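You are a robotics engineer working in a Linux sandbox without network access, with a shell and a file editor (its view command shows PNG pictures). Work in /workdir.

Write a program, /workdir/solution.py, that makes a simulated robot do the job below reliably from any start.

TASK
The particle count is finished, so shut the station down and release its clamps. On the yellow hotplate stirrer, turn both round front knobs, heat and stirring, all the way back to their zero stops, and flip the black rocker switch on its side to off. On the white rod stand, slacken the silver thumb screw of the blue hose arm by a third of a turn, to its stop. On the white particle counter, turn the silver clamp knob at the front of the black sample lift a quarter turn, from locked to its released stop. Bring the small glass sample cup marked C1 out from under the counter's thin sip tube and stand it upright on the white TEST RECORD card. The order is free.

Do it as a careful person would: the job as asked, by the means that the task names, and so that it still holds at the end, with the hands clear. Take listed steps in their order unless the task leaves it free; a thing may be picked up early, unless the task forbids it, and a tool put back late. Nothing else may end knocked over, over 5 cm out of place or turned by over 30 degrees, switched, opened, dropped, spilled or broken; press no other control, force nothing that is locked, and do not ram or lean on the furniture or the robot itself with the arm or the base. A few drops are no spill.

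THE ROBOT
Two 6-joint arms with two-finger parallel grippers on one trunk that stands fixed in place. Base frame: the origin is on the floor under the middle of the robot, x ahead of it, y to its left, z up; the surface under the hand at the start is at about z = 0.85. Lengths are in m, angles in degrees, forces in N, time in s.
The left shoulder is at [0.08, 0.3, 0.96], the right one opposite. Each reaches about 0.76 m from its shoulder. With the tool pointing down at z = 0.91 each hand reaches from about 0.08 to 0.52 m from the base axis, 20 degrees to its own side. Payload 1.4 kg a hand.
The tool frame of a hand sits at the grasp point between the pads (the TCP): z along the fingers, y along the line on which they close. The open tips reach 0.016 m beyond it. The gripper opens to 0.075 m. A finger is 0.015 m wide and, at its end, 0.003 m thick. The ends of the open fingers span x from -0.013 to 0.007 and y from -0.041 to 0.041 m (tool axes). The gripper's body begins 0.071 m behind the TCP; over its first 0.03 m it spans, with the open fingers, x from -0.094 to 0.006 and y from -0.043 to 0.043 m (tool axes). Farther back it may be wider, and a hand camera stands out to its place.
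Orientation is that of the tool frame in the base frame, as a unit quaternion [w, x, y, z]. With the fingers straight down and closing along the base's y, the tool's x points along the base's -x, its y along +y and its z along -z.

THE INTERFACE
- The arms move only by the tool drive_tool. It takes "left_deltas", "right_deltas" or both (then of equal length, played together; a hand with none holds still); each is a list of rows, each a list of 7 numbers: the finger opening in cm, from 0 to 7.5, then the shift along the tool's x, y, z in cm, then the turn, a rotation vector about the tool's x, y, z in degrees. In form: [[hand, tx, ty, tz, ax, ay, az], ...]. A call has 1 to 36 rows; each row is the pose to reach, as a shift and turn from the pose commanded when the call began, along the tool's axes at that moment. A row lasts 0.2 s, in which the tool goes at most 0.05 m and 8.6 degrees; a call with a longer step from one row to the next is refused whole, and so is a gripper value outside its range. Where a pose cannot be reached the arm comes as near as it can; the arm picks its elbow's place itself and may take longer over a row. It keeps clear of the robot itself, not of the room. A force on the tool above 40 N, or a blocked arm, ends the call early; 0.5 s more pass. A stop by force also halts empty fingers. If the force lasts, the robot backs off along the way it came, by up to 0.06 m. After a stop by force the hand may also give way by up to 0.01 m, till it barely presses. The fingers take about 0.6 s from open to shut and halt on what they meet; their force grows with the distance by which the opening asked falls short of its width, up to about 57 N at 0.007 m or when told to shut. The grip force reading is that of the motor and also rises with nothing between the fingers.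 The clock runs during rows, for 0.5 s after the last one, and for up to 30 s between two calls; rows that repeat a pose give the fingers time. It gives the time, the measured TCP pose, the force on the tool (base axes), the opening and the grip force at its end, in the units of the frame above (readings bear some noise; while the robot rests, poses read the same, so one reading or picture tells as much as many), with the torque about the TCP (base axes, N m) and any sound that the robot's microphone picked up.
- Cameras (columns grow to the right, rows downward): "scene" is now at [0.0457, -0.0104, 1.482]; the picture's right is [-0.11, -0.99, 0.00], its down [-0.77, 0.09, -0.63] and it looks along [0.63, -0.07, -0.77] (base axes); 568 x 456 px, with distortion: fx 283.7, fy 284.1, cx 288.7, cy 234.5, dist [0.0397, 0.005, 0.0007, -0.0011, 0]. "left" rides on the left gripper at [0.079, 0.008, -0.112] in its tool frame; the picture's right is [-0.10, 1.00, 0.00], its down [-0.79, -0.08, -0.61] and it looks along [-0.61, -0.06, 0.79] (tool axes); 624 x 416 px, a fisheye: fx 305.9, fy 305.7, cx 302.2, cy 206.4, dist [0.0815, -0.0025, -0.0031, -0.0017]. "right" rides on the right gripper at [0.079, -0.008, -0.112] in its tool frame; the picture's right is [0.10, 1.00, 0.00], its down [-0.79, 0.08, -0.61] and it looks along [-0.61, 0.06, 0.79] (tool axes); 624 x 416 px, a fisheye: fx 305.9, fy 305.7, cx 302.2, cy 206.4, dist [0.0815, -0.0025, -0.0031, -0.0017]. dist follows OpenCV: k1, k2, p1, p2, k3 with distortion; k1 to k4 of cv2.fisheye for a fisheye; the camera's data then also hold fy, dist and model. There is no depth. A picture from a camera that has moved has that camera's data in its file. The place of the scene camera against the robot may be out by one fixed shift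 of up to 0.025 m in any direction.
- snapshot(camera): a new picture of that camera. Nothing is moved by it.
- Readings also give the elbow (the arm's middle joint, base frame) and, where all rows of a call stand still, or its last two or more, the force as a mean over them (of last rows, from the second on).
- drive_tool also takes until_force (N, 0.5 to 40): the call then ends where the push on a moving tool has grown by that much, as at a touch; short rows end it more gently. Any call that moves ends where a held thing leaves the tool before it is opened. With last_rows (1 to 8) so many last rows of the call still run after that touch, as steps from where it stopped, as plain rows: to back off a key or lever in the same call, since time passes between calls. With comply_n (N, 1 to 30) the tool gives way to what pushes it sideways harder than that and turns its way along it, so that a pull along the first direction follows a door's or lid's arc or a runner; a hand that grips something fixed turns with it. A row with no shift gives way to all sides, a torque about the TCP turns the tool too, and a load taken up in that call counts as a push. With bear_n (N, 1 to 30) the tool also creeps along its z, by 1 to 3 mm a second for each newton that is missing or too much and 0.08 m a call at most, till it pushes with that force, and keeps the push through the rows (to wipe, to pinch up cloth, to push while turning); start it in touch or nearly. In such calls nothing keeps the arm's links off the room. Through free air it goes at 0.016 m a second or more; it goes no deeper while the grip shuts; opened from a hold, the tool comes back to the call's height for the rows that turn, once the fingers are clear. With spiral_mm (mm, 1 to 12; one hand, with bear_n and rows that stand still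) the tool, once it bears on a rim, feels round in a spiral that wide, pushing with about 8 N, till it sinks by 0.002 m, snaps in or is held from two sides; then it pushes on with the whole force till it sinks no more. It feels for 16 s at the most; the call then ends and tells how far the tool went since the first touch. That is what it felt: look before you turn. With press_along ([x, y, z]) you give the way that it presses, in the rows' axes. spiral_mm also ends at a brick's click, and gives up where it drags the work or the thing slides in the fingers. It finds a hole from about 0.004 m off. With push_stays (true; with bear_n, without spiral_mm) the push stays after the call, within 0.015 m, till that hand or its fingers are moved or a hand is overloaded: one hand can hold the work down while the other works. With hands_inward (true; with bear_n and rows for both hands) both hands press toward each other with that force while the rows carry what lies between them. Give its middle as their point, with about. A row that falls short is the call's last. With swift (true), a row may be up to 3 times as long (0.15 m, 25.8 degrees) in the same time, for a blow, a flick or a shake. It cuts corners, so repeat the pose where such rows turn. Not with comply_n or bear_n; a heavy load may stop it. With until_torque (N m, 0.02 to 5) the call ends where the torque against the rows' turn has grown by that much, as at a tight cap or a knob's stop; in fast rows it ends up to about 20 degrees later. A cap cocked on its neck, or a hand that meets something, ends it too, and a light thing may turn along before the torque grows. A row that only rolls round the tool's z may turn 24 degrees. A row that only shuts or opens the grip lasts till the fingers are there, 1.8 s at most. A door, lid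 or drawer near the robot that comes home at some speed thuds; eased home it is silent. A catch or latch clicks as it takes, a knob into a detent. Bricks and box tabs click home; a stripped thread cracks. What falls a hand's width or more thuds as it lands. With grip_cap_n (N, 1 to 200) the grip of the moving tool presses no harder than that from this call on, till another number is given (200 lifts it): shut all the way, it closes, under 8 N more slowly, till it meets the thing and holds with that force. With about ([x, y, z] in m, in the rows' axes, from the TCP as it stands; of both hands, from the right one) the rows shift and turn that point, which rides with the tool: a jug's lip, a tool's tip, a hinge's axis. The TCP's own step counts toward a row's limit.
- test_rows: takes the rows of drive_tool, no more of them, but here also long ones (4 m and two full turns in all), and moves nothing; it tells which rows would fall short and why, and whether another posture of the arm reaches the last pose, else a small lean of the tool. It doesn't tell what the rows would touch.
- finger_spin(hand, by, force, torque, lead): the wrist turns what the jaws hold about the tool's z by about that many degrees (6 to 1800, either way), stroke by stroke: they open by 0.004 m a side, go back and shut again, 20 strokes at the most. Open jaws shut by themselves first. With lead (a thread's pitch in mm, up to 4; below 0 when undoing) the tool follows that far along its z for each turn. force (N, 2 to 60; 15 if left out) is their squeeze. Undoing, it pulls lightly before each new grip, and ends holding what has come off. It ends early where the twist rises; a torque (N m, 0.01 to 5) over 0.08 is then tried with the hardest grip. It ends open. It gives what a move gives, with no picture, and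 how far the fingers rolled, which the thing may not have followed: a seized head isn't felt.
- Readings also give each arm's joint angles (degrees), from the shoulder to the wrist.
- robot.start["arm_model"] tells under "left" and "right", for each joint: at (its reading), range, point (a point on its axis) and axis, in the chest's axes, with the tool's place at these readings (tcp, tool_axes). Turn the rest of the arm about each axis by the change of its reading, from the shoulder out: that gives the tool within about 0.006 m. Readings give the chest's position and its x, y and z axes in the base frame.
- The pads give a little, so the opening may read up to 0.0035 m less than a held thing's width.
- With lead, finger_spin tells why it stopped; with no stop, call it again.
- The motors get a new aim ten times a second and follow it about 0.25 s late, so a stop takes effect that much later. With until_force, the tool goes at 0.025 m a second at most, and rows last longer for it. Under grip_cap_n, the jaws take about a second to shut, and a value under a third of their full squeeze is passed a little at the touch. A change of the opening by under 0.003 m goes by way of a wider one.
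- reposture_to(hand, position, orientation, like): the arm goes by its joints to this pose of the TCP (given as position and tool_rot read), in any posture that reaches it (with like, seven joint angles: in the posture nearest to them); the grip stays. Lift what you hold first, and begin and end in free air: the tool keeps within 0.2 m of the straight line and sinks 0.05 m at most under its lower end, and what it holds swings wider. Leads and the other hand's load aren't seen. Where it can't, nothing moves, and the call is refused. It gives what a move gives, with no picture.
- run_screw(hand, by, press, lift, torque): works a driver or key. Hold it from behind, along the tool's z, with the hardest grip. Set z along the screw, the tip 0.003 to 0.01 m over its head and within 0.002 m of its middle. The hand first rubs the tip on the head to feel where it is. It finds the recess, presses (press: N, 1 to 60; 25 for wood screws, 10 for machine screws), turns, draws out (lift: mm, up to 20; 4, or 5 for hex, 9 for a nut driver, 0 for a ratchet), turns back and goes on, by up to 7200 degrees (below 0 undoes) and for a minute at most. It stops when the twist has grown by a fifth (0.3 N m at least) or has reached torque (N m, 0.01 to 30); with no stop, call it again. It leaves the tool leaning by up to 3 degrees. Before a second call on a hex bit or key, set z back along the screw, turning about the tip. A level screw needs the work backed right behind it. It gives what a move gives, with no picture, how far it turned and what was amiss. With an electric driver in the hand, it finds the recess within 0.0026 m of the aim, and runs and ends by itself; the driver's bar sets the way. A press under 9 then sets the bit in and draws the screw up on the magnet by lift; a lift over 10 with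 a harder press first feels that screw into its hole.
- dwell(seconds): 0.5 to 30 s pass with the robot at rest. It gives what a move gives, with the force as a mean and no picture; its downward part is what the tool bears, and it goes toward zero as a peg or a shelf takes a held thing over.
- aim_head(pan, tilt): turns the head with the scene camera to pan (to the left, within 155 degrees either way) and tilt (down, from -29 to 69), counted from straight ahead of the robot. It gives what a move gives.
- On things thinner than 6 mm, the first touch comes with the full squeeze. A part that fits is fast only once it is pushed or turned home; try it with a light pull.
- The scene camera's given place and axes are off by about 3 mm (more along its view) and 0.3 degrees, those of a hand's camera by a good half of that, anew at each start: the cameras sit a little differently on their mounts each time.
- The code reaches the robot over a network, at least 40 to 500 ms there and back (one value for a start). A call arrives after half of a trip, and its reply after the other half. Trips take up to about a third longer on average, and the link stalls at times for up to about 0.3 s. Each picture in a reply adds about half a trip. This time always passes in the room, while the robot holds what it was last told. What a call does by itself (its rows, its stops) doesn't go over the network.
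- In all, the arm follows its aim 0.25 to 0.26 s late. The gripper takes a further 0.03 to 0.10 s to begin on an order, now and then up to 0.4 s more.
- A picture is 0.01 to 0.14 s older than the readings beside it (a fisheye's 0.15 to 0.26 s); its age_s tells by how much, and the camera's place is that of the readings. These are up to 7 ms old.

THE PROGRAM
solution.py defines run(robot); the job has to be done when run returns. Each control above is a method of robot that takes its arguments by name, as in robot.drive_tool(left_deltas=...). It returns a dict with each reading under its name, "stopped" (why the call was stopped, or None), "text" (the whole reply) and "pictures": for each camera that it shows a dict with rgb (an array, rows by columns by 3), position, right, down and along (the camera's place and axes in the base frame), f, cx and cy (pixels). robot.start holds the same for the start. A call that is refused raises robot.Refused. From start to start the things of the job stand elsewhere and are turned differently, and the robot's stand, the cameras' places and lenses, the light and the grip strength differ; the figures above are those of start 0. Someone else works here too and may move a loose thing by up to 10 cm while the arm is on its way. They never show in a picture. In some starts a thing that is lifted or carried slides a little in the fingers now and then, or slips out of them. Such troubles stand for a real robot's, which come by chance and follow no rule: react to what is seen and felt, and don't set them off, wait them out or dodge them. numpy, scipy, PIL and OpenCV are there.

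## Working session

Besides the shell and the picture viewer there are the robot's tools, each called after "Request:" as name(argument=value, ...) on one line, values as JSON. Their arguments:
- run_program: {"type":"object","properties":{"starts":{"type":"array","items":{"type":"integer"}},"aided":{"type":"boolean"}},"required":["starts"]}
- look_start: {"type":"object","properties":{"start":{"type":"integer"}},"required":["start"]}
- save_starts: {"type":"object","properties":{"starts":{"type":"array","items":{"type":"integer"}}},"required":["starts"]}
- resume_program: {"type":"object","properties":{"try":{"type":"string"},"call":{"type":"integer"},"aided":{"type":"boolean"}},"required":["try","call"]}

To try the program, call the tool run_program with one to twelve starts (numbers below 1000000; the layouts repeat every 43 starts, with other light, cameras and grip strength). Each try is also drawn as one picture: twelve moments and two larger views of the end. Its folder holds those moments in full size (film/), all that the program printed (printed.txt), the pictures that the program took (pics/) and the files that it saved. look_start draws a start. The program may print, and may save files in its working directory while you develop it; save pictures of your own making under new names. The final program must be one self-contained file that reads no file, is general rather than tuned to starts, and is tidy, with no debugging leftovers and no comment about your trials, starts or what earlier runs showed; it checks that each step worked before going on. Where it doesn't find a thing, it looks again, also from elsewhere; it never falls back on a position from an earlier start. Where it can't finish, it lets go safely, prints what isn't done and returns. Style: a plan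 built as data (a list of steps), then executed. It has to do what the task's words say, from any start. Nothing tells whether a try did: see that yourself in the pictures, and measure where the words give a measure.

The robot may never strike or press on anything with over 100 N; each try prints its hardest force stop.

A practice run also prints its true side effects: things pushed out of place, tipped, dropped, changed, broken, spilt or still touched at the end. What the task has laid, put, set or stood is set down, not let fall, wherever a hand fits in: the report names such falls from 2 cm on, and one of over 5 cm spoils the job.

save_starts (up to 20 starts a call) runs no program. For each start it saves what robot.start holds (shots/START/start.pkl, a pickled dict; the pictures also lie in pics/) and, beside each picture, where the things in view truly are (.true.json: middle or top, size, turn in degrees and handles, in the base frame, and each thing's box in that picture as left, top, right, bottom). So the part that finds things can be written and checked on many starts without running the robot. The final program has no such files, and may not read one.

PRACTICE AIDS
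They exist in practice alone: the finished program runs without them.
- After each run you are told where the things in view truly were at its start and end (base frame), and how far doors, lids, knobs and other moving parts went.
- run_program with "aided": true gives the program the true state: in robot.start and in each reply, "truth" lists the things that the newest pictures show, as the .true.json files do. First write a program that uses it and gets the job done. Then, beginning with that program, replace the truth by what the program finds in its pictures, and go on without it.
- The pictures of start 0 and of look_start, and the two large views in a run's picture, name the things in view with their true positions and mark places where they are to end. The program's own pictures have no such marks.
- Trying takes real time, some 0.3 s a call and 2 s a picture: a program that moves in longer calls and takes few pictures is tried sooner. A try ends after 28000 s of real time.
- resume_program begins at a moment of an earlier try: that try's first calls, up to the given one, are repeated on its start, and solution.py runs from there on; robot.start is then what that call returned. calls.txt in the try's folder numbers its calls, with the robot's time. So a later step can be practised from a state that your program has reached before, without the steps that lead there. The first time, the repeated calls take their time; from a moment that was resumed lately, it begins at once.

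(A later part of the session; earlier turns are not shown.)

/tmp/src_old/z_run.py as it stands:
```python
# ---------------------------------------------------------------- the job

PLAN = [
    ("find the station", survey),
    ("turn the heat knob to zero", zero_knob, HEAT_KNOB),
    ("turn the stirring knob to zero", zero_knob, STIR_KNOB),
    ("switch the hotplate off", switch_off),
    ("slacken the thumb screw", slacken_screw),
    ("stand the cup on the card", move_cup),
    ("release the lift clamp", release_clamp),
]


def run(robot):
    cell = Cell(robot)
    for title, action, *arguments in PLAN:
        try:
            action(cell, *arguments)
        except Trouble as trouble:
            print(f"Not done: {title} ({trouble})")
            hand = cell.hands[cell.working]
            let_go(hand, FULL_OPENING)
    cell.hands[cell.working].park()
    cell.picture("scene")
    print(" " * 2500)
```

```bash
cd /workdir && cat src/e_hand.py src/f_plans.py
```

```text
# ---------------------------------------------------------------- moving an arm

FOLDED = np.array([[-30.0, 125.0, 60.0], [-10.0, 100.0, 60.0], [-30.0, 105.0, 30.0]])
# Friction leaves each joint this many degrees behind its command, in the way it last moved.
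JOINT_DRAG = np.array([0.22, 0.62, 0.42, 0.25, 0.2, 0.15])
ROWS_PER_CALL = 32


def joint_line(start, end, step):
    count = int(np.abs(end - start).max() / step) + 1
    return start + np.linspace(0, 1, count + 1)[:, None] * (end - start)


def find_route(arm, start, end, opening, solids, wanted_gap):
    """Postures between which straight joint moves keep the arm clear; None if there are none."""
    gaps = np.minimum(wanted_gap, arm.clearance([start, end], opening, solids) - 0.003)

    def retreats(q):
        poses = [shift(0, 0, up) @ drawn_back(arm.tool(q), back)
                 for up, back in ((0, 0.06), (0.06, 0), (0.06, 0.08), (0.14, 0.08))]
        found = np.r_[arm.joints(poses), [[q[0], *fold, 0, q[5] * k] for fold in FOLDED for k in (1, 0)]]
        return [q] + list(found[joint_room(found) > 0])

    def clear(a, b):
        line = joint_line(a, b, 3.0)
        from_ends = [np.abs(line - q).max(1) for q in (start, end)]
        need = np.min([gap + 0.0006 * np.maximum(far - 6, 0) for gap, far in zip(gaps, from_ends)], axis=0)
        return (arm.clearance(line, opening, solids) >= np.minimum(need, wanted_gap)).all()

    outs = [q for q in retreats(start) if clear(start, q)]
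    ins = [q for q in retreats(end) if clear(q, end)]
    routes = [np.array([start, a, b, end]) for a in outs for b in ins]
    for route in sorted(routes, key=lambda r: np.linalg.norm(np.diff(r, axis=0), axis=1).sum()):
        if clear(route[1], route[2]):
            return [b for a, b in zip(route, route[1:]) if np.any(a != b)]


class Hand:
    """One arm. Poses are those believed true; postures are joint angles as the motors have them.

    `target` is the posture in which the arm is expected to rest under the present command.
    """

    def __init__(self, cell, side):
        self.cell, self.side = cell, side
        self.motors = Arm(side)
        self.target = self.joints
        self.way = np.zeros(6)
        self.grip = FULL_OPENING
        self.has_seen = set()

    def read(self, name):
        return self.cell.reading[f"{self.side}_{name}"]

    @property
    def arm(self):
        return self.cell.belief.arm(self.side)

    @property
    def reported(self):
        w, x, y, z = self.read("tool_rot")
        return shift(self.read("position")) @ turn(Rotation.from_quat([x, y, z, w]).as_rotvec(degrees=True))

    @property
    def joints(self):
        return self.motors.joints(self.reported)

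    @property
    def pose(self):
        return self.arm.tool(self.joints)

    @property
    def aim(self):
        return self.arm.tool(self.target)

    @property
    def lag(self):
        """Where the tool is, seen from where it is aimed (base axes)."""
        return self.pose[:3, 3] - self.aim[:3, 3]

    def holds(self, width):
        return abs(self.read("opening") - width) < 0.006

    def follow(self, postures, **options):
        """Drive through postures, leading each joint by its friction; returns why it stopped, if it did."""
        for first in range(0, len(postures), ROWS_PER_CALL):
            q = np.array([self.target, *postures[first:first + ROWS_PER_CALL]])
            ways = [self.way]
            for step in np.diff(q, axis=0):
                ways.append(np.clip(ways[-1] + step / 0.12, -1, 1))
            commands = self.motors.tool(q + JOINT_DRAG * np.array(ways))
            steps = inverse(commands[0]) @ commands[1:]
            rows = np.c_[np.full(len(steps), 100 * self.grip), 100 * steps[:, :3, 3], rotvec(steps)]
            self.cell.call("drive_tool", **{f"{self.side}_deltas": rows.tolist()}, **options)
            self.target, self.way = q[-1], ways[-1]
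            if self.cell.reading["stopped"]:
                self.target, self.way = self.joints, np.zeros(6)
                return self.cell.reading["stopped"]

    def move(self, postures, **options):
        stopped = self.follow(postures, **options)
        if stopped:
            raise Trouble(f"the {self.side} arm stopped: {stopped}")

    def glide(self, T, step=0.015):
        self.move(self.arm.joints([*between(self.aim, T, step), T]))

    def settle(self, T, step=0.015, tolerance=0.0012, tries=4):
        """Go to T in free air, and take out what the soft joints leave over."""
        self.target = self.joints
        for _ in range(tries):
            self.glide(T, step)
            miss = np.linalg.norm(self.lag)
            if miss > 0.02:
                raise Trouble(f"the {self.side} arm does not get to its place")
            self.target = self.joints
            if miss < tolerance:
                return

    def travel(self, end):
        """Go to a posture round everything that is known; by a wide berth until the hand's
        camera has shown where the hand truly is."""
        q = self.target = self.joints
        for gap in (0.03, 0.015) if self.has_seen else (0.06, 0.04):
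            route = find_route(self.arm, q, end, self.grip, self.cell.solids(), gap)
            if route is not None:
                break
        else:
            raise Trouble(f"there is no clear way for the {self.side} arm")
        postures = []
        for stop in route:
            line = joint_line(q, stop, 0.5)
            steps = inverse(self.motors.tool(line[:-1])) @ self.motors.tool(line[1:])
            rows = np.cumsum(np.maximum(np.linalg.norm(steps[:, :3, 3], axis=1) / 0.028,
                                        np.linalg.norm(rotvec(steps), axis=1) / 5.3))
            marks = np.linspace(0, rows[-1], int(rows[-1]) + 2)[1:-1]
            postures += [*line[1:][np.searchsorted(rows, marks)], stop, stop]
            q = stop
        self.move(postures)
        self.target = self.joints

    def go_to(self, T):
        self.travel(self.arm.joints(T))

    def park(self, outward=25.0):
        posture = np.array([outward if self.side == "left" else -outward, -48, 128, 50, 0, 0])
        if np.abs(self.joints - posture).max() > 5:
            self.travel(posture)

    def squeeze(self, force):
        self.grip = 0.0
        self.move([self.target] * 6, grip_cap_n=force)

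    def lower_until_it_rests(self, most, step=0.004):
        """Lower what the hand holds until it stops following; returns how far it went."""
        start = self.pose[2, 3]
        for _ in range(int(most / step)):
            before = self.pose[2, 3]
            self.glide(shift(0, 0, -step) @ self.aim)
            if before - self.pose[2, 3] < 0.4 * step and self.lag[2] > 0.004:
                return start - self.pose[2, 3]
        raise Trouble("what the hand holds finds no rest")

    def let_go(self, opening):
        """Take the load off the arm, open the fingers and draw straight back."""
        self.follow(joint_line(self.target, self.joints, 1.0))
        self.grip = opening
        self.follow([self.target] * 3)
        self.target = self.joints
        postures = self.arm.joints(between(self.aim, drawn_back(self.aim, 0.07), 0.012))
        self.move(postures[np.minimum.accumulate(joint_room(postures)) > -2])


# ---------------------------------------------------------------- choosing grasps

FINGER_GAP = 0.011
BRUSH = 0.002
NEAR, FAR = 0.03, 0.08


def joint_cost(room):
    return 0.6 * np.maximum(12 - room, 0)


def gap_cost(gap):
    return 3000 * np.maximum(0.007 - gap, 0)


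def rate(arm, poses, opening, solids):
    """Joint room and clearance of tool poses; no clearance is given to one out of reach."""
    if len(poses) == 0:
        return np.zeros((2, 0))
    q = arm.joints(poses)
    room = joint_room(q)
    gap = np.full(len(q), -1.0)
    if (room > 0).any():
        gap[room > 0] = arm.clearance(q[room > 0], opening, solids)
    return room, gap


def rate_entry(arm, poses, opening, solids):
    """As rate(), for the worst point of a straight way in along the fingers."""
    rating = np.array(rate(arm, poses, opening, solids))
    for back in (NEAR / 2, NEAR, FAR):
        alive = rating[1] > -BRUSH
        rating[:, alive] = np.minimum(
            rating[:, alive], rate(arm, drawn_back(poses[alive], back), opening, solids))
    return rating


def costs_of(room, gap):
    return np.where(gap > 0, joint_cost(room) + gap_cost(gap), np.inf)


@dataclass
class Stroke:
    """One grip on a dial: the tool's pose in the dial's frame, and how far it can turn."""
    hand: Hand
    grasp: np.ndarray
    degrees: float


def plan_stroke(cell, hands, dial, wanted, sink):
    """The best grip for turning a dial anticlockwise by up to `wanted` degrees and then
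    lowering it by `sink`."""
    rolls = np.arange(180, -180, -5)
    grips = [(lean, tilt, short) for lean in dial.leans
             for tilt, short in ((0, 0.007), (0, 0.0105), (7, 0.009), (-7, 0.009))]
    solids = cell.solids(without=dial.name)
    best, best_cost = None, np.inf
    for hand, (lean, tilt, short) in product(hands, grips):
        style = 0.25 * abs(lean) + abs(tilt) + 1500 * (short - 0.007) + 2 * (hand is not cell.working)
        if style > best_cost:
            continue
        grasps = turn(Z, rolls) @ turn(Y, lean) @ turn(X, tilt) @ shift(0, 0, -short)
        poses = cell.pose(dial.device) @ dial.frame @ grasps
        turning = costs_of(*rate(hand.arm, poses, dial.width, solids))
        if np.isinf(turning).all():
            continue
        entering = leaving = costs_of(*rate_entry(hand.arm, poses, dial.width + 2 * FINGER_GAP, solids))
        if sink:
            room, _ = rate_entry(hand.arm, shift(0, 0, -sink) @ poses, dial.width, [])
            leaving = np.where(room > 0, np.maximum(entering, joint_cost(room)), np.inf)
        for count in range(int(np.ceil(wanted / 5)), 1, -1):
            costs = np.max([np.roll(turning, -k) for k in range(count + 1)], axis=0)
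            costs += np.maximum(entering, np.roll(leaving, -count)) + style + 0.02 * np.abs(rolls - 2.5 * count)
            if 5 * count < wanted:
                costs += 25 + 0.6 * (wanted - 5 * count)
            first = np.argmin(costs)
            if costs[first] < best_cost:
                best, best_cost = Stroke(hand, grasps[first], min(5 * count, wanted)), costs[first]
    if best is None:
        raise Trouble(f"the {dial.name} is out of reach")
    return best


PRESS_GAP, PRESS_DEPTH = 0.014, 0.016
SWITCH_STANDOFF = np.array([-0.055, 0.04, 0.025])


@dataclass
class Press:
    """The tool's pose on the hotplate with the shut fingertips on the switch."""
    hand: Hand
    touch: np.ndarray


def plan_press(cell, hands):
    pitch, yaw, roll = grid(np.arange(15, 61, 5), np.arange(-70, -14, 5), [0, -25, 25, -50, 50])
    touches = shift(SWITCH_BUTTON) @ aim(pitch, yaw, roll) @ shift(0, 0, -TIP_Z)
    pose, choices = cell.pose("hotplate"), []
    for hand in hands:
        room, gap = np.min([rate(hand.arm, pose @ shift(offset) @ touches, 0, cell.solids())
                            for offset in (0 * Y, PRESS_GAP * Y, SWITCH_STANDOFF)], axis=0)
        room = np.minimum(room, joint_room(hand.arm.joints(pose @ shift(0, -PRESS_DEPTH, 0) @ touches)))
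        costs = (joint_cost(room) + gap_cost(gap + 0.004) + 0.2 * np.hypot(pitch - 35, yaw + 50)
                 + 0.15 * np.abs(roll))
        choices += [(costs[k], Press(hand, touches[k])) for k in np.flatnonzero((gap > 0) & (room > 0))]
    if not choices:
        raise Trouble("the switch is out of reach")
    return min(choices, key=lambda choice: choice[0])[1]


CARRY_HEIGHT, LIFT_OFF = 0.015, 0.002
PLATFORM_FRONT = np.array([-0.03, 0.099])


@dataclass
class Haul:
    """A move of the cup: the tool's pose on the cup, and where the cup is to stand."""
    hand: Hand
    grasp: np.ndarray
    opening: float
    goal: np.ndarray
    to_card: bool


def on_platform(cup):
    return cup[2, 3] > BENCH_Z + PLATFORM_Z / 2


def card_middle(cell):
    return cell.pose("card")[:3, 3] + CARD_THICKNESS * Z


def plan_haul(cell, hands):
    """The best way to take the cup to the card, or first to a spot where it is easier to grip."""
    pitch, yaw, short, height = grid([22, 26, 30, 34, 38, 42, 48, 56, 68], np.arange(-78, 79, 6),
                                     [0.002, 0.007, 0.011], [0.024, 0.02])
    grasps = turn(Z, yaw) @ shift(-short[:, None] * X + height[:, None] * Z) @ aim(pitch)
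    style = 0.15 * np.abs(pitch - 48) + 40000 * short ** 2 + 250 * (0.024 - height)
    counter, cup, card = cell.pose("counter"), cell.pose("cup"), card_middle(cell)
    choices = []
    for hand, opening in product(hands, (FULL_OPENING, 0.069, 0.064)):
        room, gap = rate_entry(hand.arm, cup @ grasps, opening, cell.solids(without="cup"))
        costs = (style + joint_cost(room) + gap_cost(gap) + 100 * (FULL_OPENING - opening)
                 + gap_cost(opening / 2 - CUP_RADIUS) / 2 + 0.05 * np.abs(hand.arm.joints(cup @ grasps)[:, 4]))
        choices += [(costs[k], hand, grasps[k], opening) for k in np.flatnonzero(gap > -BRUSH)]
    choices = sorted(choices, key=lambda choice: choice[0])[:150]
    goals = [(0, card)]
    front = carry(counter, [*PLATFORM_FRONT, PLATFORM_Z])
    if on_platform(cup) and np.linalg.norm(front - cup[:3, 3]) > 0.015:
        goals.append((10, front))
    goals += [(40 + 40 * part, np.r_[(card + part * (cup[:3, 3] - card))[:2], BENCH_Z]) for part in (0.25, 0.5)]
    best, best_cost = None, np.inf
    for detour, goal in goals:
        for cost, hand, grasp, opening in choices:
            if cost + detour > best_cost:
                break
            extra, _ = plan_way(cell, hand, cup, grasp, goal)
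            if cost + detour + extra < best_cost:
                best, best_cost = Haul(hand, grasp, opening, goal, goal is card), cost + detour + extra
    if best is None:
        raise Trouble("the cup cannot be taken to the card")
    return best


def plan_way(cell, hand, cup, grasp, goal):
    """Cost and cup poses of a low, upright carry to `goal`; no poses where there is no way."""
    arm, solids, counter = hand.arm, cell.solids(without="cup"), cell.pose("counter")
    way, end = [shift(0, 0, LIFT_OFF) @ cup], shift(goal - cup[:3, 3]) @ cup
    if on_platform(end):
        way += [shift(0, 0, LIFT_OFF) @ end, end]
        return (0.0, way) if way_is_clear(arm, way, grasp, solids) else (np.inf, [])
    if on_platform(cup):
        out = carry(inverse(counter), cup[:3, 3])[0] + 0.05 + CUP_RADIUS + 0.014
        way.append(shift(-out * counter[:3, 0]) @ way[0])
    way.append(shift(0, 0, BENCH_Z + CARRY_HEIGHT - way[-1][2, 3]) @ way[-1])
    twists = np.arange(-120, 121, 10)
    ends = end @ turn(Z, twists)
    room, gap = np.min([rate(arm, drawn_back(ends @ grasp, back), FULL_OPENING, solids)
                        for back in (0, 0.06)], axis=0)
    costs = costs_of(room, gap) + 0.05 * np.abs(twists)
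    for k in [k for k in np.argsort(costs)[:3] if gap[k] > 0]:
        above = shift(0, 0, BENCH_Z + CARRY_HEIGHT - goal[2]) @ ends[k]
        if way_is_clear(arm, way + [above], grasp, solids):
            return costs[k], way + [above, ends[k]]
    return np.inf, []


def way_is_clear(arm, way, grasp, solids):
    cups = np.concatenate([between(a, b, 0.015) for a, b in zip(way, way[1:])])
    if rate(arm, cups @ grasp, 2 * CUP_RADIUS, solids)[1].min() <= -2 * BRUSH:
        return False
    skin = carry(cups, np.r_[ring(CUP_RADIUS, 0.005)[::10], ring(CUP_RADIUS, 0.03)[::10]])
    return all(solid.distance(skin).min() > 0 for solid in solids)


def plan_views(cell, hand, pose, sight):
    """Tool poses from which the hand camera sees a thing well, each with its cost."""
    pitch, yaw, roll, back = grid(
        sight.pitch + np.array([0, 12, -12, 24, -24]), np.arange(-60, 61, 15),
        [0, 25, -25], sight.back + np.array([0, 0.04, 0.08, -0.03]))
    poses = pose @ shift(sight.point) @ aim(pitch, yaw, roll) @ shift(-back[:, None] * Z)
    room, gap = rate(hand.arm, poses, FULL_OPENING, cell.solids())
    wanted_gap = 0.04 if hand.has_seen else 0.065
    costs = (0.5 * np.abs(pitch - sight.pitch) + 0.35 * np.abs(yaw) + 0.3 * np.abs(roll) + joint_cost(room)
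             + 200 * np.abs(back - sight.back) + 1500 * np.maximum(wanted_gap - gap, 0))
    views = []
    for k in np.argsort(costs):
        if len(views) < 4 and gap[k] > 0.65 * wanted_gap and all(
                np.linalg.norm(rotvec(inverse(T) @ poses[k])) > 20 for _, T in views):
            views.append((costs[k], poses[k]))
    return views
```

```bash
cd /workdir && cat src/g_cell.py src/z_run.py dev/spy.py
```

```text
# ---------------------------------------------------------------- the robot and its looking

# How far outward the arms are parked, and how the head is turned from its first pan and tilt.
OVERVIEWS = [(25, 0, 0), (-30, 0, 0), (25, 25, -6), (25, -25, -6), (25, 0, -20), (-30, 55, -6), (-30, -55, -6)]
CUP_SPREAD = standing(0.016, 0.1, height=0.0015)


class Cell:
    """The robot, its latest readings, and what it believes about the things."""

    def __init__(self, robot):
        self.robot = robot
        self.reading = robot.start
        self.first_gaze = self.gaze = tuple(robot.start["head pan, tilt"])
        self.belief = Belief()
        self.hands = [Hand(self, side) for side in SIDES]
        self.working = None
        self.screw_turned = 0.0

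    def call(self, control, **arguments):
        try:
            self.reading = getattr(self.robot, control)(**arguments)
        except self.robot.Refused as refusal:
            raise Trouble(f"{control} was refused: {refusal}") from refusal

    def pose(self, name):
        return self.belief.pose(name)

    def solids(self, without=None):
        """Everything known that an arm has to keep clear of."""
        solids = [BENCH, TRUNK]
        for name in self.belief.origin:
            pose = self.pose(name)
            solids += [solid.placed(pose) for solid in SOLIDS[name] if solid.name != without]
            if name == "stand":
                solids.append(STAND_FOOT.placed(on_bench(*pose[:2, 3], heading(pose))))
        return solids

    def use(self, hand):
        """Let a hand work next; the other one is parked first."""
        for other in self.hands:
            if other is not hand:
                other.park()
        self.working = hand

    def picture(self, hand=None):
        """A picture from a hand's camera, or else from the head's."""
        camera = hand.side if hand else "scene"
        self.call("dwell", seconds=0.5)
        picture = Picture(camera, self.robot.snapshot(camera=camera)["pictures"][camera])
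        if hand:
            picture.ride_on(hand.reported, hand.joints, hand.read("opening"))
        self.belief.take_in(picture)
        for other in self.hands:
            if other is not hand:
                centres, radii = other.arm.balls(other.joints, other.read("opening"))
                picture.hide_balls(centres[0], radii)
        return picture

    def overviews(self):
        """One head picture after another, with the arms and the head placed anew for each."""
        for outward, pan, tilt in OVERVIEWS:
            for hand in self.hands:
                hand.park(outward)
            gaze = self.first_gaze[0] + pan, self.first_gaze[1] + tilt
            if gaze != self.gaze:
                self.call("aim_head", pan=gaze[0], tilt=gaze[1])
                self.belief.blur(self.belief.part["scene"], 0.3 * HEAD_SPREAD)
                self.gaze = gaze
            yield self.picture()

    def cup_spots(self, middle, reach):
        """Poses spread over the platform and the bench, at which to look for the cup."""
        counter = self.pose("counter")
        steps = 0.07 * np.arange(-(reach // 0.07), reach // 0.07 + 1)
        return np.array([counter @ shift(-0.007, y, PLATFORM_Z) for y in (0.06, 0.12)] + [
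            on_bench(middle[0] + x, middle[1] + y, heading(counter)) @ shift(0, 0, CARD_THICKNESS / 2)
            for x, y in product(steps, steps)])

    def makes_out(self, picture, name):
        """Whether a picture shows a thing where it was, or not far off; the belief learns from it."""
        belief = self.belief
        if name == "card":
            return belief.search(picture, name, [self.pose(name)], standing(0.008, 3))
        if name != "cup":
            return belief.observe(picture, name) or belief.observe(picture, name, doubt=1.0)
        middle = self.pose(name if name in belief.origin else "counter")[:3, 3]
        return belief.search(picture, name, self.cup_spots(middle, 0.15), CUP_SPREAD)

    def measure(self, hand, name):
        """Measure a thing with a hand's camera, from where the hand is."""
        picture = self.picture(hand)
        if not self.makes_out(picture, name):
            raise Trouble(f"the {name} is not to be seen from the {hand.side} hand")
        hand.has_seen.add(name)
        return picture

    def inspect(self, name, read=None, hands=None):
        """Measure a thing from one place after another, until that and `read(picture)` succeed."""
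        views = [(cost + 10 * (hand is not self.working), hand, T) for hand in hands or self.hands
                 for cost, T in plan_views(self, hand, self.viewpoint(name), SIGHTS[name])]
        reason = "it is out of reach"
        for _, hand, T in sorted(views, key=lambda view: view[0])[:2 if name == "card" else 4]:
            try:
                self.use(hand)
                hand.grip = FULL_OPENING
                hand.go_to(T)
                picture = self.measure(hand, name)
                return read(picture) if read else None
            except Trouble as trouble:
                reason = trouble
        raise Trouble(f"no good look at the {name}: {reason}")

    def viewpoint(self, name):
        """The frame from which a thing is looked at; the card has no front of its own."""
        pose = self.pose(name)
        return on_bench(*pose[:2, 3], heading(self.pose("counter"))) if name == "card" else pose

    def prepared(self, name, plan, *arguments):
        """A plan for one of the hands, made after that hand has had a look at the thing."""
        choice = plan(self, self.hands, *arguments)
        if name not in choice.hand.has_seen:
            self.inspect(name, hands=[choice.hand])
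            choice = plan(self, [choice.hand], *arguments)
        self.use(choice.hand)
        return choice


# ---------------------------------------------------------------- the job

@dataclass
class Step:
    """One part of the job. The rest is given up if a vital one fails."""
    title: str
    action: callable
    arguments: tuple = ()
    vital: bool = False


PLAN = [
    Step("find the devices", survey, vital=True),
    Step("turn the heat knob to zero", zero_knob, (HEAT_KNOB,)),
    Step("turn the stirring knob to zero", zero_knob, (STIR_KNOB,)),
    Step("switch the hotplate off", switch_off),
    Step("slacken the thumb screw", slacken_screw),
    Step("stand the cup on the card", move_cup),
    Step("release the lift clamp", release_clamp),
    Step("see that the cup still stands on the card", move_cup),
    Step("clear the hands", clear_hands),
]
TRIES = 3


def attempt(cell, step):
    """Carry out a step, trying again after trouble; tells whether it is done."""
    for _ in range(TRIES):
        try:
            step.action(cell, *step.arguments)
            return True
        except (Trouble, np.linalg.LinAlgError) as trouble:
            reason = trouble
    print(f"Not done: {step.title} ({reason})")
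    return False


def run(robot):
    cell = Cell(robot)
    for index, step in enumerate(PLAN):
        if not attempt(cell, step) and step.vital:
            print("Not begun: " + "; ".join(later.title for later in PLAN[index + 1:]))
            return


# ---- development logging
import pickle, traceback, time
LOG = []
TRUTH = {}
def _where(n=4):
    return '>'.join(x.name for x in traceback.extract_stack()[:-2] if x.filename == __file__ and x.name not in ('run', 'attempt', 'move', 'follow', 'call', 'g', '<genexpr>', '<lambda>', '_obs', '_follow'))[-60:]
class Spy:
    def __init__(s, r): s.r = r; s.start = r.start; s.Refused = r.Refused; s.n = 0; s.last = r.start
    def __getattr__(s, k):
        f = getattr(s.r, k)
        def g(**kw):
            out = f(**kw); s.n += 1
            for t in out.get('truth') or []: TRUTH[t['name']] = t
            e = dict(kind=k, n=s.n, kw=kw, out={a: b for a, b in out.items() if a != 'pictures'}, where=_where())
            if k == 'snapshot': e['reading'] = s.last
            else: s.last = e['out']
            if out.get('stopped'): print('STOPPED', s.n, out['stopped'])
            for l in out.get('text', '').split('\n'):
                if 'sound' in l or 'heard' in l or 'short' in l: print('  !', s.n, l)
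            LOG.append(e); return out
        return g
_f0 = Hand.follow
def _follow(self, postures, **kw):
    r = _f0(self, postures, **kw)
    print('%3d %6.1f %s %-50s lag %s rot %s op %.1f F %s M %s z %.4f' % (self.cell.robot.n, self.cell.reading['time'], self.side[0], _where()[-50:], np.round(1000 * self.lag, 1), np.round(rotvec(inverse(self.aim) @ self.pose), 1), 1000 * self.read('opening'), self.read('wrist_force'), self.read('ft_torque'), self.pose[2, 3]))
    return r
Hand.follow = _follow
_fe0 = fit_edges
def fit_edges(picture, edges, pivot, guesses, covariance):
    t = time.process_time(); f = _fe0(picture, edges, pivot, guesses, covariance)
    name = [n for n, m in MODELS.items() if m.pivot == pivot][0]; m = MODELS[name]
    ok = f.share > (m.near_share if picture.fisheye else m.far_share) and f.support > LEAST_SUPPORT
    print('%3d   FIT %s %s %s %.2f %3.0f m2 %.1f step %s n %d %.1fs' % (SPY.n, picture.camera, name, 'ok' if ok else 'BAD', f.share, f.support, f.step @ inverse(covariance) @ f.step, np.round(f.step * [1000, 1000, 1000, 1, 1, 1], 1), len(np.reshape(guesses, (-1, 4, 4))), time.process_time() - t))
    LOG.append(dict(kind='fit', n=SPY.n, name=name, ok=ok, frame=picture.frame, pose=moved(f.guess, pivot, f.step), share=f.share, support=f.support, covariance=covariance, guesses=guesses, star=CELL.belief.star_turned, camera=picture.camera))
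    return f
def _wrap(name):
    f0 = globals()[name]
    def g(*a, **k):
        t = time.process_time(); r = f0(*a, **k)
        if isinstance(r, Stroke): d = '%s %.0f lean %.0f' % (r.hand.side, r.degrees, np.degrees(np.arccos(r.grasp[2, 2])))
        elif isinstance(r, Press): d = '%s %s' % (r.hand.side, np.round(r.touch[:3, 2], 2))
        elif isinstance(r, Haul): d = '%s %s op %.3f card %s cup in C %s' % (r.hand.side, np.round(r.grasp[:3, 2], 2), r.opening, r.to_card, np.round(carry(inverse(CELL.pose('counter')), CELL.pose('cup')[:3, 3]), 3))
        elif name == 'cup_is_on_card': d = '%s %s' % (r, np.round(1000 * carry(inverse(CELL.pose('card')), CELL.pose('cup')[:3, 3]), 1))
        else: d = r
        print('%3d   RES %s %s %.1fs' % (SPY.n, name, d, time.process_time() - t)); return r
    globals()[name] = g
for _n in ('pointer_angle', 'displays_lit', 'star_angle', 'turn_dial', 'plan_stroke', 'plan_press', 'plan_haul', 'cup_is_on_card'): _wrap(_n)
def _ti(self, *a):
    Exception.__init__(self, *a); print('%3d   TROUBLE %s @ %s' % (SPY.n, a[0], _where()))
Trouble.__init__ = _ti
_ci = Cell.__init__
def _cell(self, robot):
    global CELL
    CELL = self; _ci(self, robot)
Cell.__init__ = _cell
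_run = run
def run(robot):
    global SPY
    SPY = Spy(robot); LOG.clear()
    try:
        _run(SPY); CELL.picture()
        for side in SIDES: print('ARM', side, np.round(CELL.belief.mean[CELL.belief.part[side]][:12] * np.r_[[1000] * 3, [1] * 9], 1))
    finally: pickle.dump(LOG, open('log.pkl', 'wb')); print(' ' * 2500)
```

```bash
cd /workdir && cat src/h_steps.py
```

```text
# ---------------------------------------------------------------- finding the devices

def survey(cell):
    """Get the arms out of the way and find the three devices with the head camera."""
    belief = cell.belief
    for hand in cell.hands:
        rise = BENCH_Z + 0.115 - hand.pose[2, 3]
        if rise > 0:
            hand.glide(shift(0, 0, rise) @ hand.aim, step=0.025)
    for picture in cell.overviews():
        for name in [name for name in LANDMARKS if name not in belief.origin]:
            if any(belief.search(picture, name, guesses, standing(0.012, 4))
                   for guesses in landmark_guesses(picture, name)):
                belief.blur(belief.part[name], standing(0.007, 1.2))
        missing = [name for name in LANDMARKS if name not in belief.origin]
        if not missing:
            return
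    raise Trouble(f"not found: {', '.join(missing)}")


def reach(cell, hand, name, offset, opening):
    """Bring the open hand to `offset` on a thing, which is measured twice more on the way in."""
    planned = cell.pose(name) @ offset

    def measured():
        cell.measure(hand, name)
        target = cell.pose(name) @ offset
        if np.linalg.norm(target[:3, 3] - planned[:3, 3]) > 0.012:
            raise Trouble(f"the {name} is not where it was")
        return target

    hand.grip = opening
    hand.go_to(drawn_back(planned, FAR))
    hand.settle(drawn_back(measured(), NEAR), tolerance=0.004)
    target = measured()
    hand.settle(drawn_back(target, 0.7 * NEAR), tolerance=0.002)
    hand.settle(target, step=0.008)


# ---------------------------------------------------------------- turning dials

MOST_STROKES = 6
OVERTURN, LONGEST_STROKE = 15.0, 150.0
STOP_TORQUE, STOP_LAG = 0.2, 1.3


def turn_dial(cell, dial, wanted, sink=0.0):
    """Grip a dial and turn it anticlockwise, then lower it if it is to sink.

    Returns how far the fingers turned and whether they felt a stop.
    """
    stroke = cell.prepared(dial.device, plan_stroke, dial, np.clip(wanted, 25, LONGEST_STROKE), sink)
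    hand, opening = stroke.hand, dial.width + 2 * FINGER_GAP
    reach(cell, hand, dial.device, dial.frame @ stroke.grasp, opening)
    axis = cell.pose(dial.device) @ dial.frame
    held = inverse(hand.pose) @ axis
    try:
        hand.squeeze(dial.squeeze)
        if not hand.holds(dial.width):
            raise Trouble(f"the fingers missed the {dial.name}")
        start = hand.pose
        angles = np.minimum(np.arange(5, stroke.degrees + 10, 5), stroke.degrees)
        poses = axis @ turn(Z, -angles) @ inverse(axis) @ hand.aim
        stopped = hand.follow(hand.arm.joints(poses), until_torque=STOP_TORQUE)
        turned = -rotvec(hand.pose @ inverse(start)) @ axis[:3, 2]
        if sink:
            hand.lower_until_it_rests(2 * sink)
        return turned, bool(stopped) or stroke.degrees - turned > STOP_LAG
    finally:
        if sink:
            cell.belief.lower(dial.device, axis[2, 3] - (hand.pose @ held)[2, 3], sink / 3)
        hand.let_go(opening)


def zero_knob(cell, dial):
    def pointer(picture):
        return pointer_angle(picture, cell.pose("hotplate"), dial)

    left = cell.inspect("hotplate", pointer)
    for _ in range(MOST_STROKES):
        turned, at_stop = turn_dial(cell, dial, left + OVERTURN)
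        driven_home = at_stop or turned > left + OVERTURN / 2
        left = cell.inspect("hotplate", pointer)
        if driven_home and left < 5:
            return
    raise Trouble(f"it still stands at {left:.0f} degrees")


def slacken_screw(cell):
    """Turn the thumb screw to its stop. The hose arm is loose then, and is let down gently."""
    for _ in range(MOST_STROKES):
        still_up = cell.pose("stand")[2, 3] > BENCH_Z - HOSE_ARM_DROP / 2
        turned, at_stop = turn_dial(cell, THUMB_SCREW, THUMB_SCREW.travel + OVERTURN - cell.screw_turned,
                                    sink=HOSE_ARM_DROP * still_up)
        cell.screw_turned += turned
        cell.inspect("stand")
        if at_stop and cell.screw_turned > THUMB_SCREW.travel - 8:
            return
    raise Trouble("its stop is not reached")


def release_clamp(cell):
    belief, travel = cell.belief, CLAMP_KNOB.travel

    def lobes(picture):
        angle = star_angle(picture, cell.pose("counter"), belief.star_turned)
        return angle - 72 * (angle > travel + 8)

    for _ in range(MOST_STROKES):
        turned, at_stop = turn_dial(cell, CLAMP_KNOB, travel + OVERTURN - belief.star_turned)
        belief.star_turned = min(belief.star_turned + turned, travel)
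        belief.star_turned = cell.inspect("counter", lobes)
        if at_stop and belief.star_turned > travel - 4:
            return
    raise Trouble(f"it stands at {belief.star_turned:.0f} degrees")


# ---------------------------------------------------------------- the switch

def press_switch(cell, depth):
    """Press the rear half of the rocker with the shut fingertips."""
    press = cell.prepared("hotplate", plan_press)
    hand = press.hand

    def beside(*offset):
        return cell.pose("hotplate") @ shift(*offset) @ press.touch

    hand.grip = 0.0
    hand.go_to(beside(SWITCH_STANDOFF))
    cell.belief.observe(cell.picture(hand), "hotplate")
    hand.settle(beside(-0.02, PRESS_GAP + 0.006, 0.006), tolerance=0.004)
    cell.belief.observe(cell.picture(hand), "hotplate")
    hand.settle(beside(0, PRESS_GAP, 0), step=0.008)
    with suppress(Trouble):
        hand.glide(beside(0, -depth, 0), step=0.004)
    hand.glide(beside(0, PRESS_GAP + 0.004, 0), step=0.008)
    hand.glide(beside(SWITCH_STANDOFF))


def switch_off(cell):
    for extra in (0, 0.004):
        press_switch(cell, PRESS_DEPTH + extra)
        if not cell.inspect("hotplate", lambda picture: displays_lit(picture, cell.pose("hotplate"))):
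            return
    raise Trouble("the displays are still lit")


# ---------------------------------------------------------------- the cup

CUP_SQUEEZE = 14
MOST_HAULS = 6
CLEAR_CARD_SHARE = 0.58


def card_in_overview(cell, picture):
    """Search a head picture for the card, on the bench in front of the devices."""
    counter = cell.pose("counter")
    width = carry(inverse(counter), cell.pose("hotplate")[:3, 3])[1]
    spots = [counter @ shift(-0.14, y, 0) @ turn(Z, yaw)
             for y in np.linspace(0, width, 4) for yaw in range(0, 360, 30)]
    return cell.belief.search(picture, "card", np.array(spots), standing(0.045, 8))


def find_card(cell, hand):
    """Measure the card with a hand's camera, if need be after finding it anew with the head."""
    if "card" in cell.belief.origin:
        with suppress(Trouble):
            return cell.inspect("card", hands=[hand])
    for count, picture in enumerate(cell.overviews()):
        fit = card_in_overview(cell, picture)
        if fit and (count > 1 or fit.share > CLEAR_CARD_SHARE):
            with suppress(Trouble):
                return cell.inspect("card", hands=[hand])
    raise Trouble("the card is not found")


def find_cup(cell):
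    """Measure the cup where it was last, on the lift's platform, or wherever the head sees it."""
    def cup_nearby(picture):
        if not cell.makes_out(picture, "cup"):
            raise Trouble("the cup is not in view")

    if "cup" in cell.belief.origin:
        with suppress(Trouble):
            return cell.inspect("cup")
    with suppress(Trouble):
        return cell.inspect("counter", cup_nearby)
    for picture in cell.overviews():
        spots = cell.cup_spots(carry(cell.pose("counter"), (-0.1, 0.2, 0)), 0.3)
        if cell.belief.search(picture, "cup", spots, CUP_SPREAD):
            with suppress(Trouble):
                return cell.inspect("cup")
    raise Trouble("the cup is not found")


def carry_cup(cell, hand, grasp, goal):
    """Carry the held cup until it hangs just over `goal`; returns its pose when set down there."""
    _, way = plan_way(cell, hand, hand.pose @ inverse(grasp), grasp, goal)
    if not way:
        raise Trouble("there is no clear way for the cup")
    for pose in way[:-1]:
        hand.settle(pose @ grasp, step=0.012, tolerance=0.002, tries=3)
        if not hand.holds(2 * CUP_RADIUS):
            raise Trouble("the cup has left the fingers")
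    return way[-1]


def haul_cup(cell, haul):
    """Grip the cup, carry it low to its goal and set it down by feel."""
    hand = haul.hand
    reach(cell, hand, "cup", haul.grasp, haul.opening)
    grasp = inverse(cell.pose("cup")) @ hand.pose
    try:
        hand.squeeze(CUP_SQUEEZE)
        if not hand.holds(2 * CUP_RADIUS):
            raise Trouble("the fingers missed the cup")
        carry_cup(cell, hand, grasp, haul.goal)
        if haul.to_card and (cell.makes_out(cell.picture(hand), "card")
                             or card_in_overview(cell, cell.picture())):
            if np.linalg.norm(card_middle(cell) - haul.goal) > 0.003:
                carry_cup(cell, hand, grasp, card_middle(cell))
    finally:
        with suppress(Trouble):
            if hand.holds(2 * CUP_RADIUS):
                hand.lower_until_it_rests(0.06)
        cup = hand.pose @ inverse(grasp)
        level = PLATFORM_Z if on_platform(cup) else 0
        cell.belief.put("cup", on_bench(*cup[:2, 3], heading(cell.pose("counter"))) @ shift(0, 0, level),
                        CUP_SPREAD)
        hand.let_go(haul.opening)


def cup_is_on_card(cell):
    cup = cell.pose("cup")
    offset = carry(inverse(cell.pose("card")), cup[:3, 3])[:2]
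    return not on_platform(cup) and (np.abs(offset) < CARD_HALF - CUP_RADIUS + 0.002).all()


def move_cup(cell):
    reason = "it is not on the card"
    for hauls in range(MOST_HAULS + 1):
        find_cup(cell)
        find_card(cell, cell.working)
        if cup_is_on_card(cell):
            return
        if hauls < MOST_HAULS:
            try:
                haul_cup(cell, cell.prepared("counter", plan_haul))
            except Trouble as trouble:
                reason = trouble
    raise Trouble(reason)


def clear_hands(cell):
    for hand in cell.hands:
        hand.grip = FULL_OPENING
        hand.park()
```

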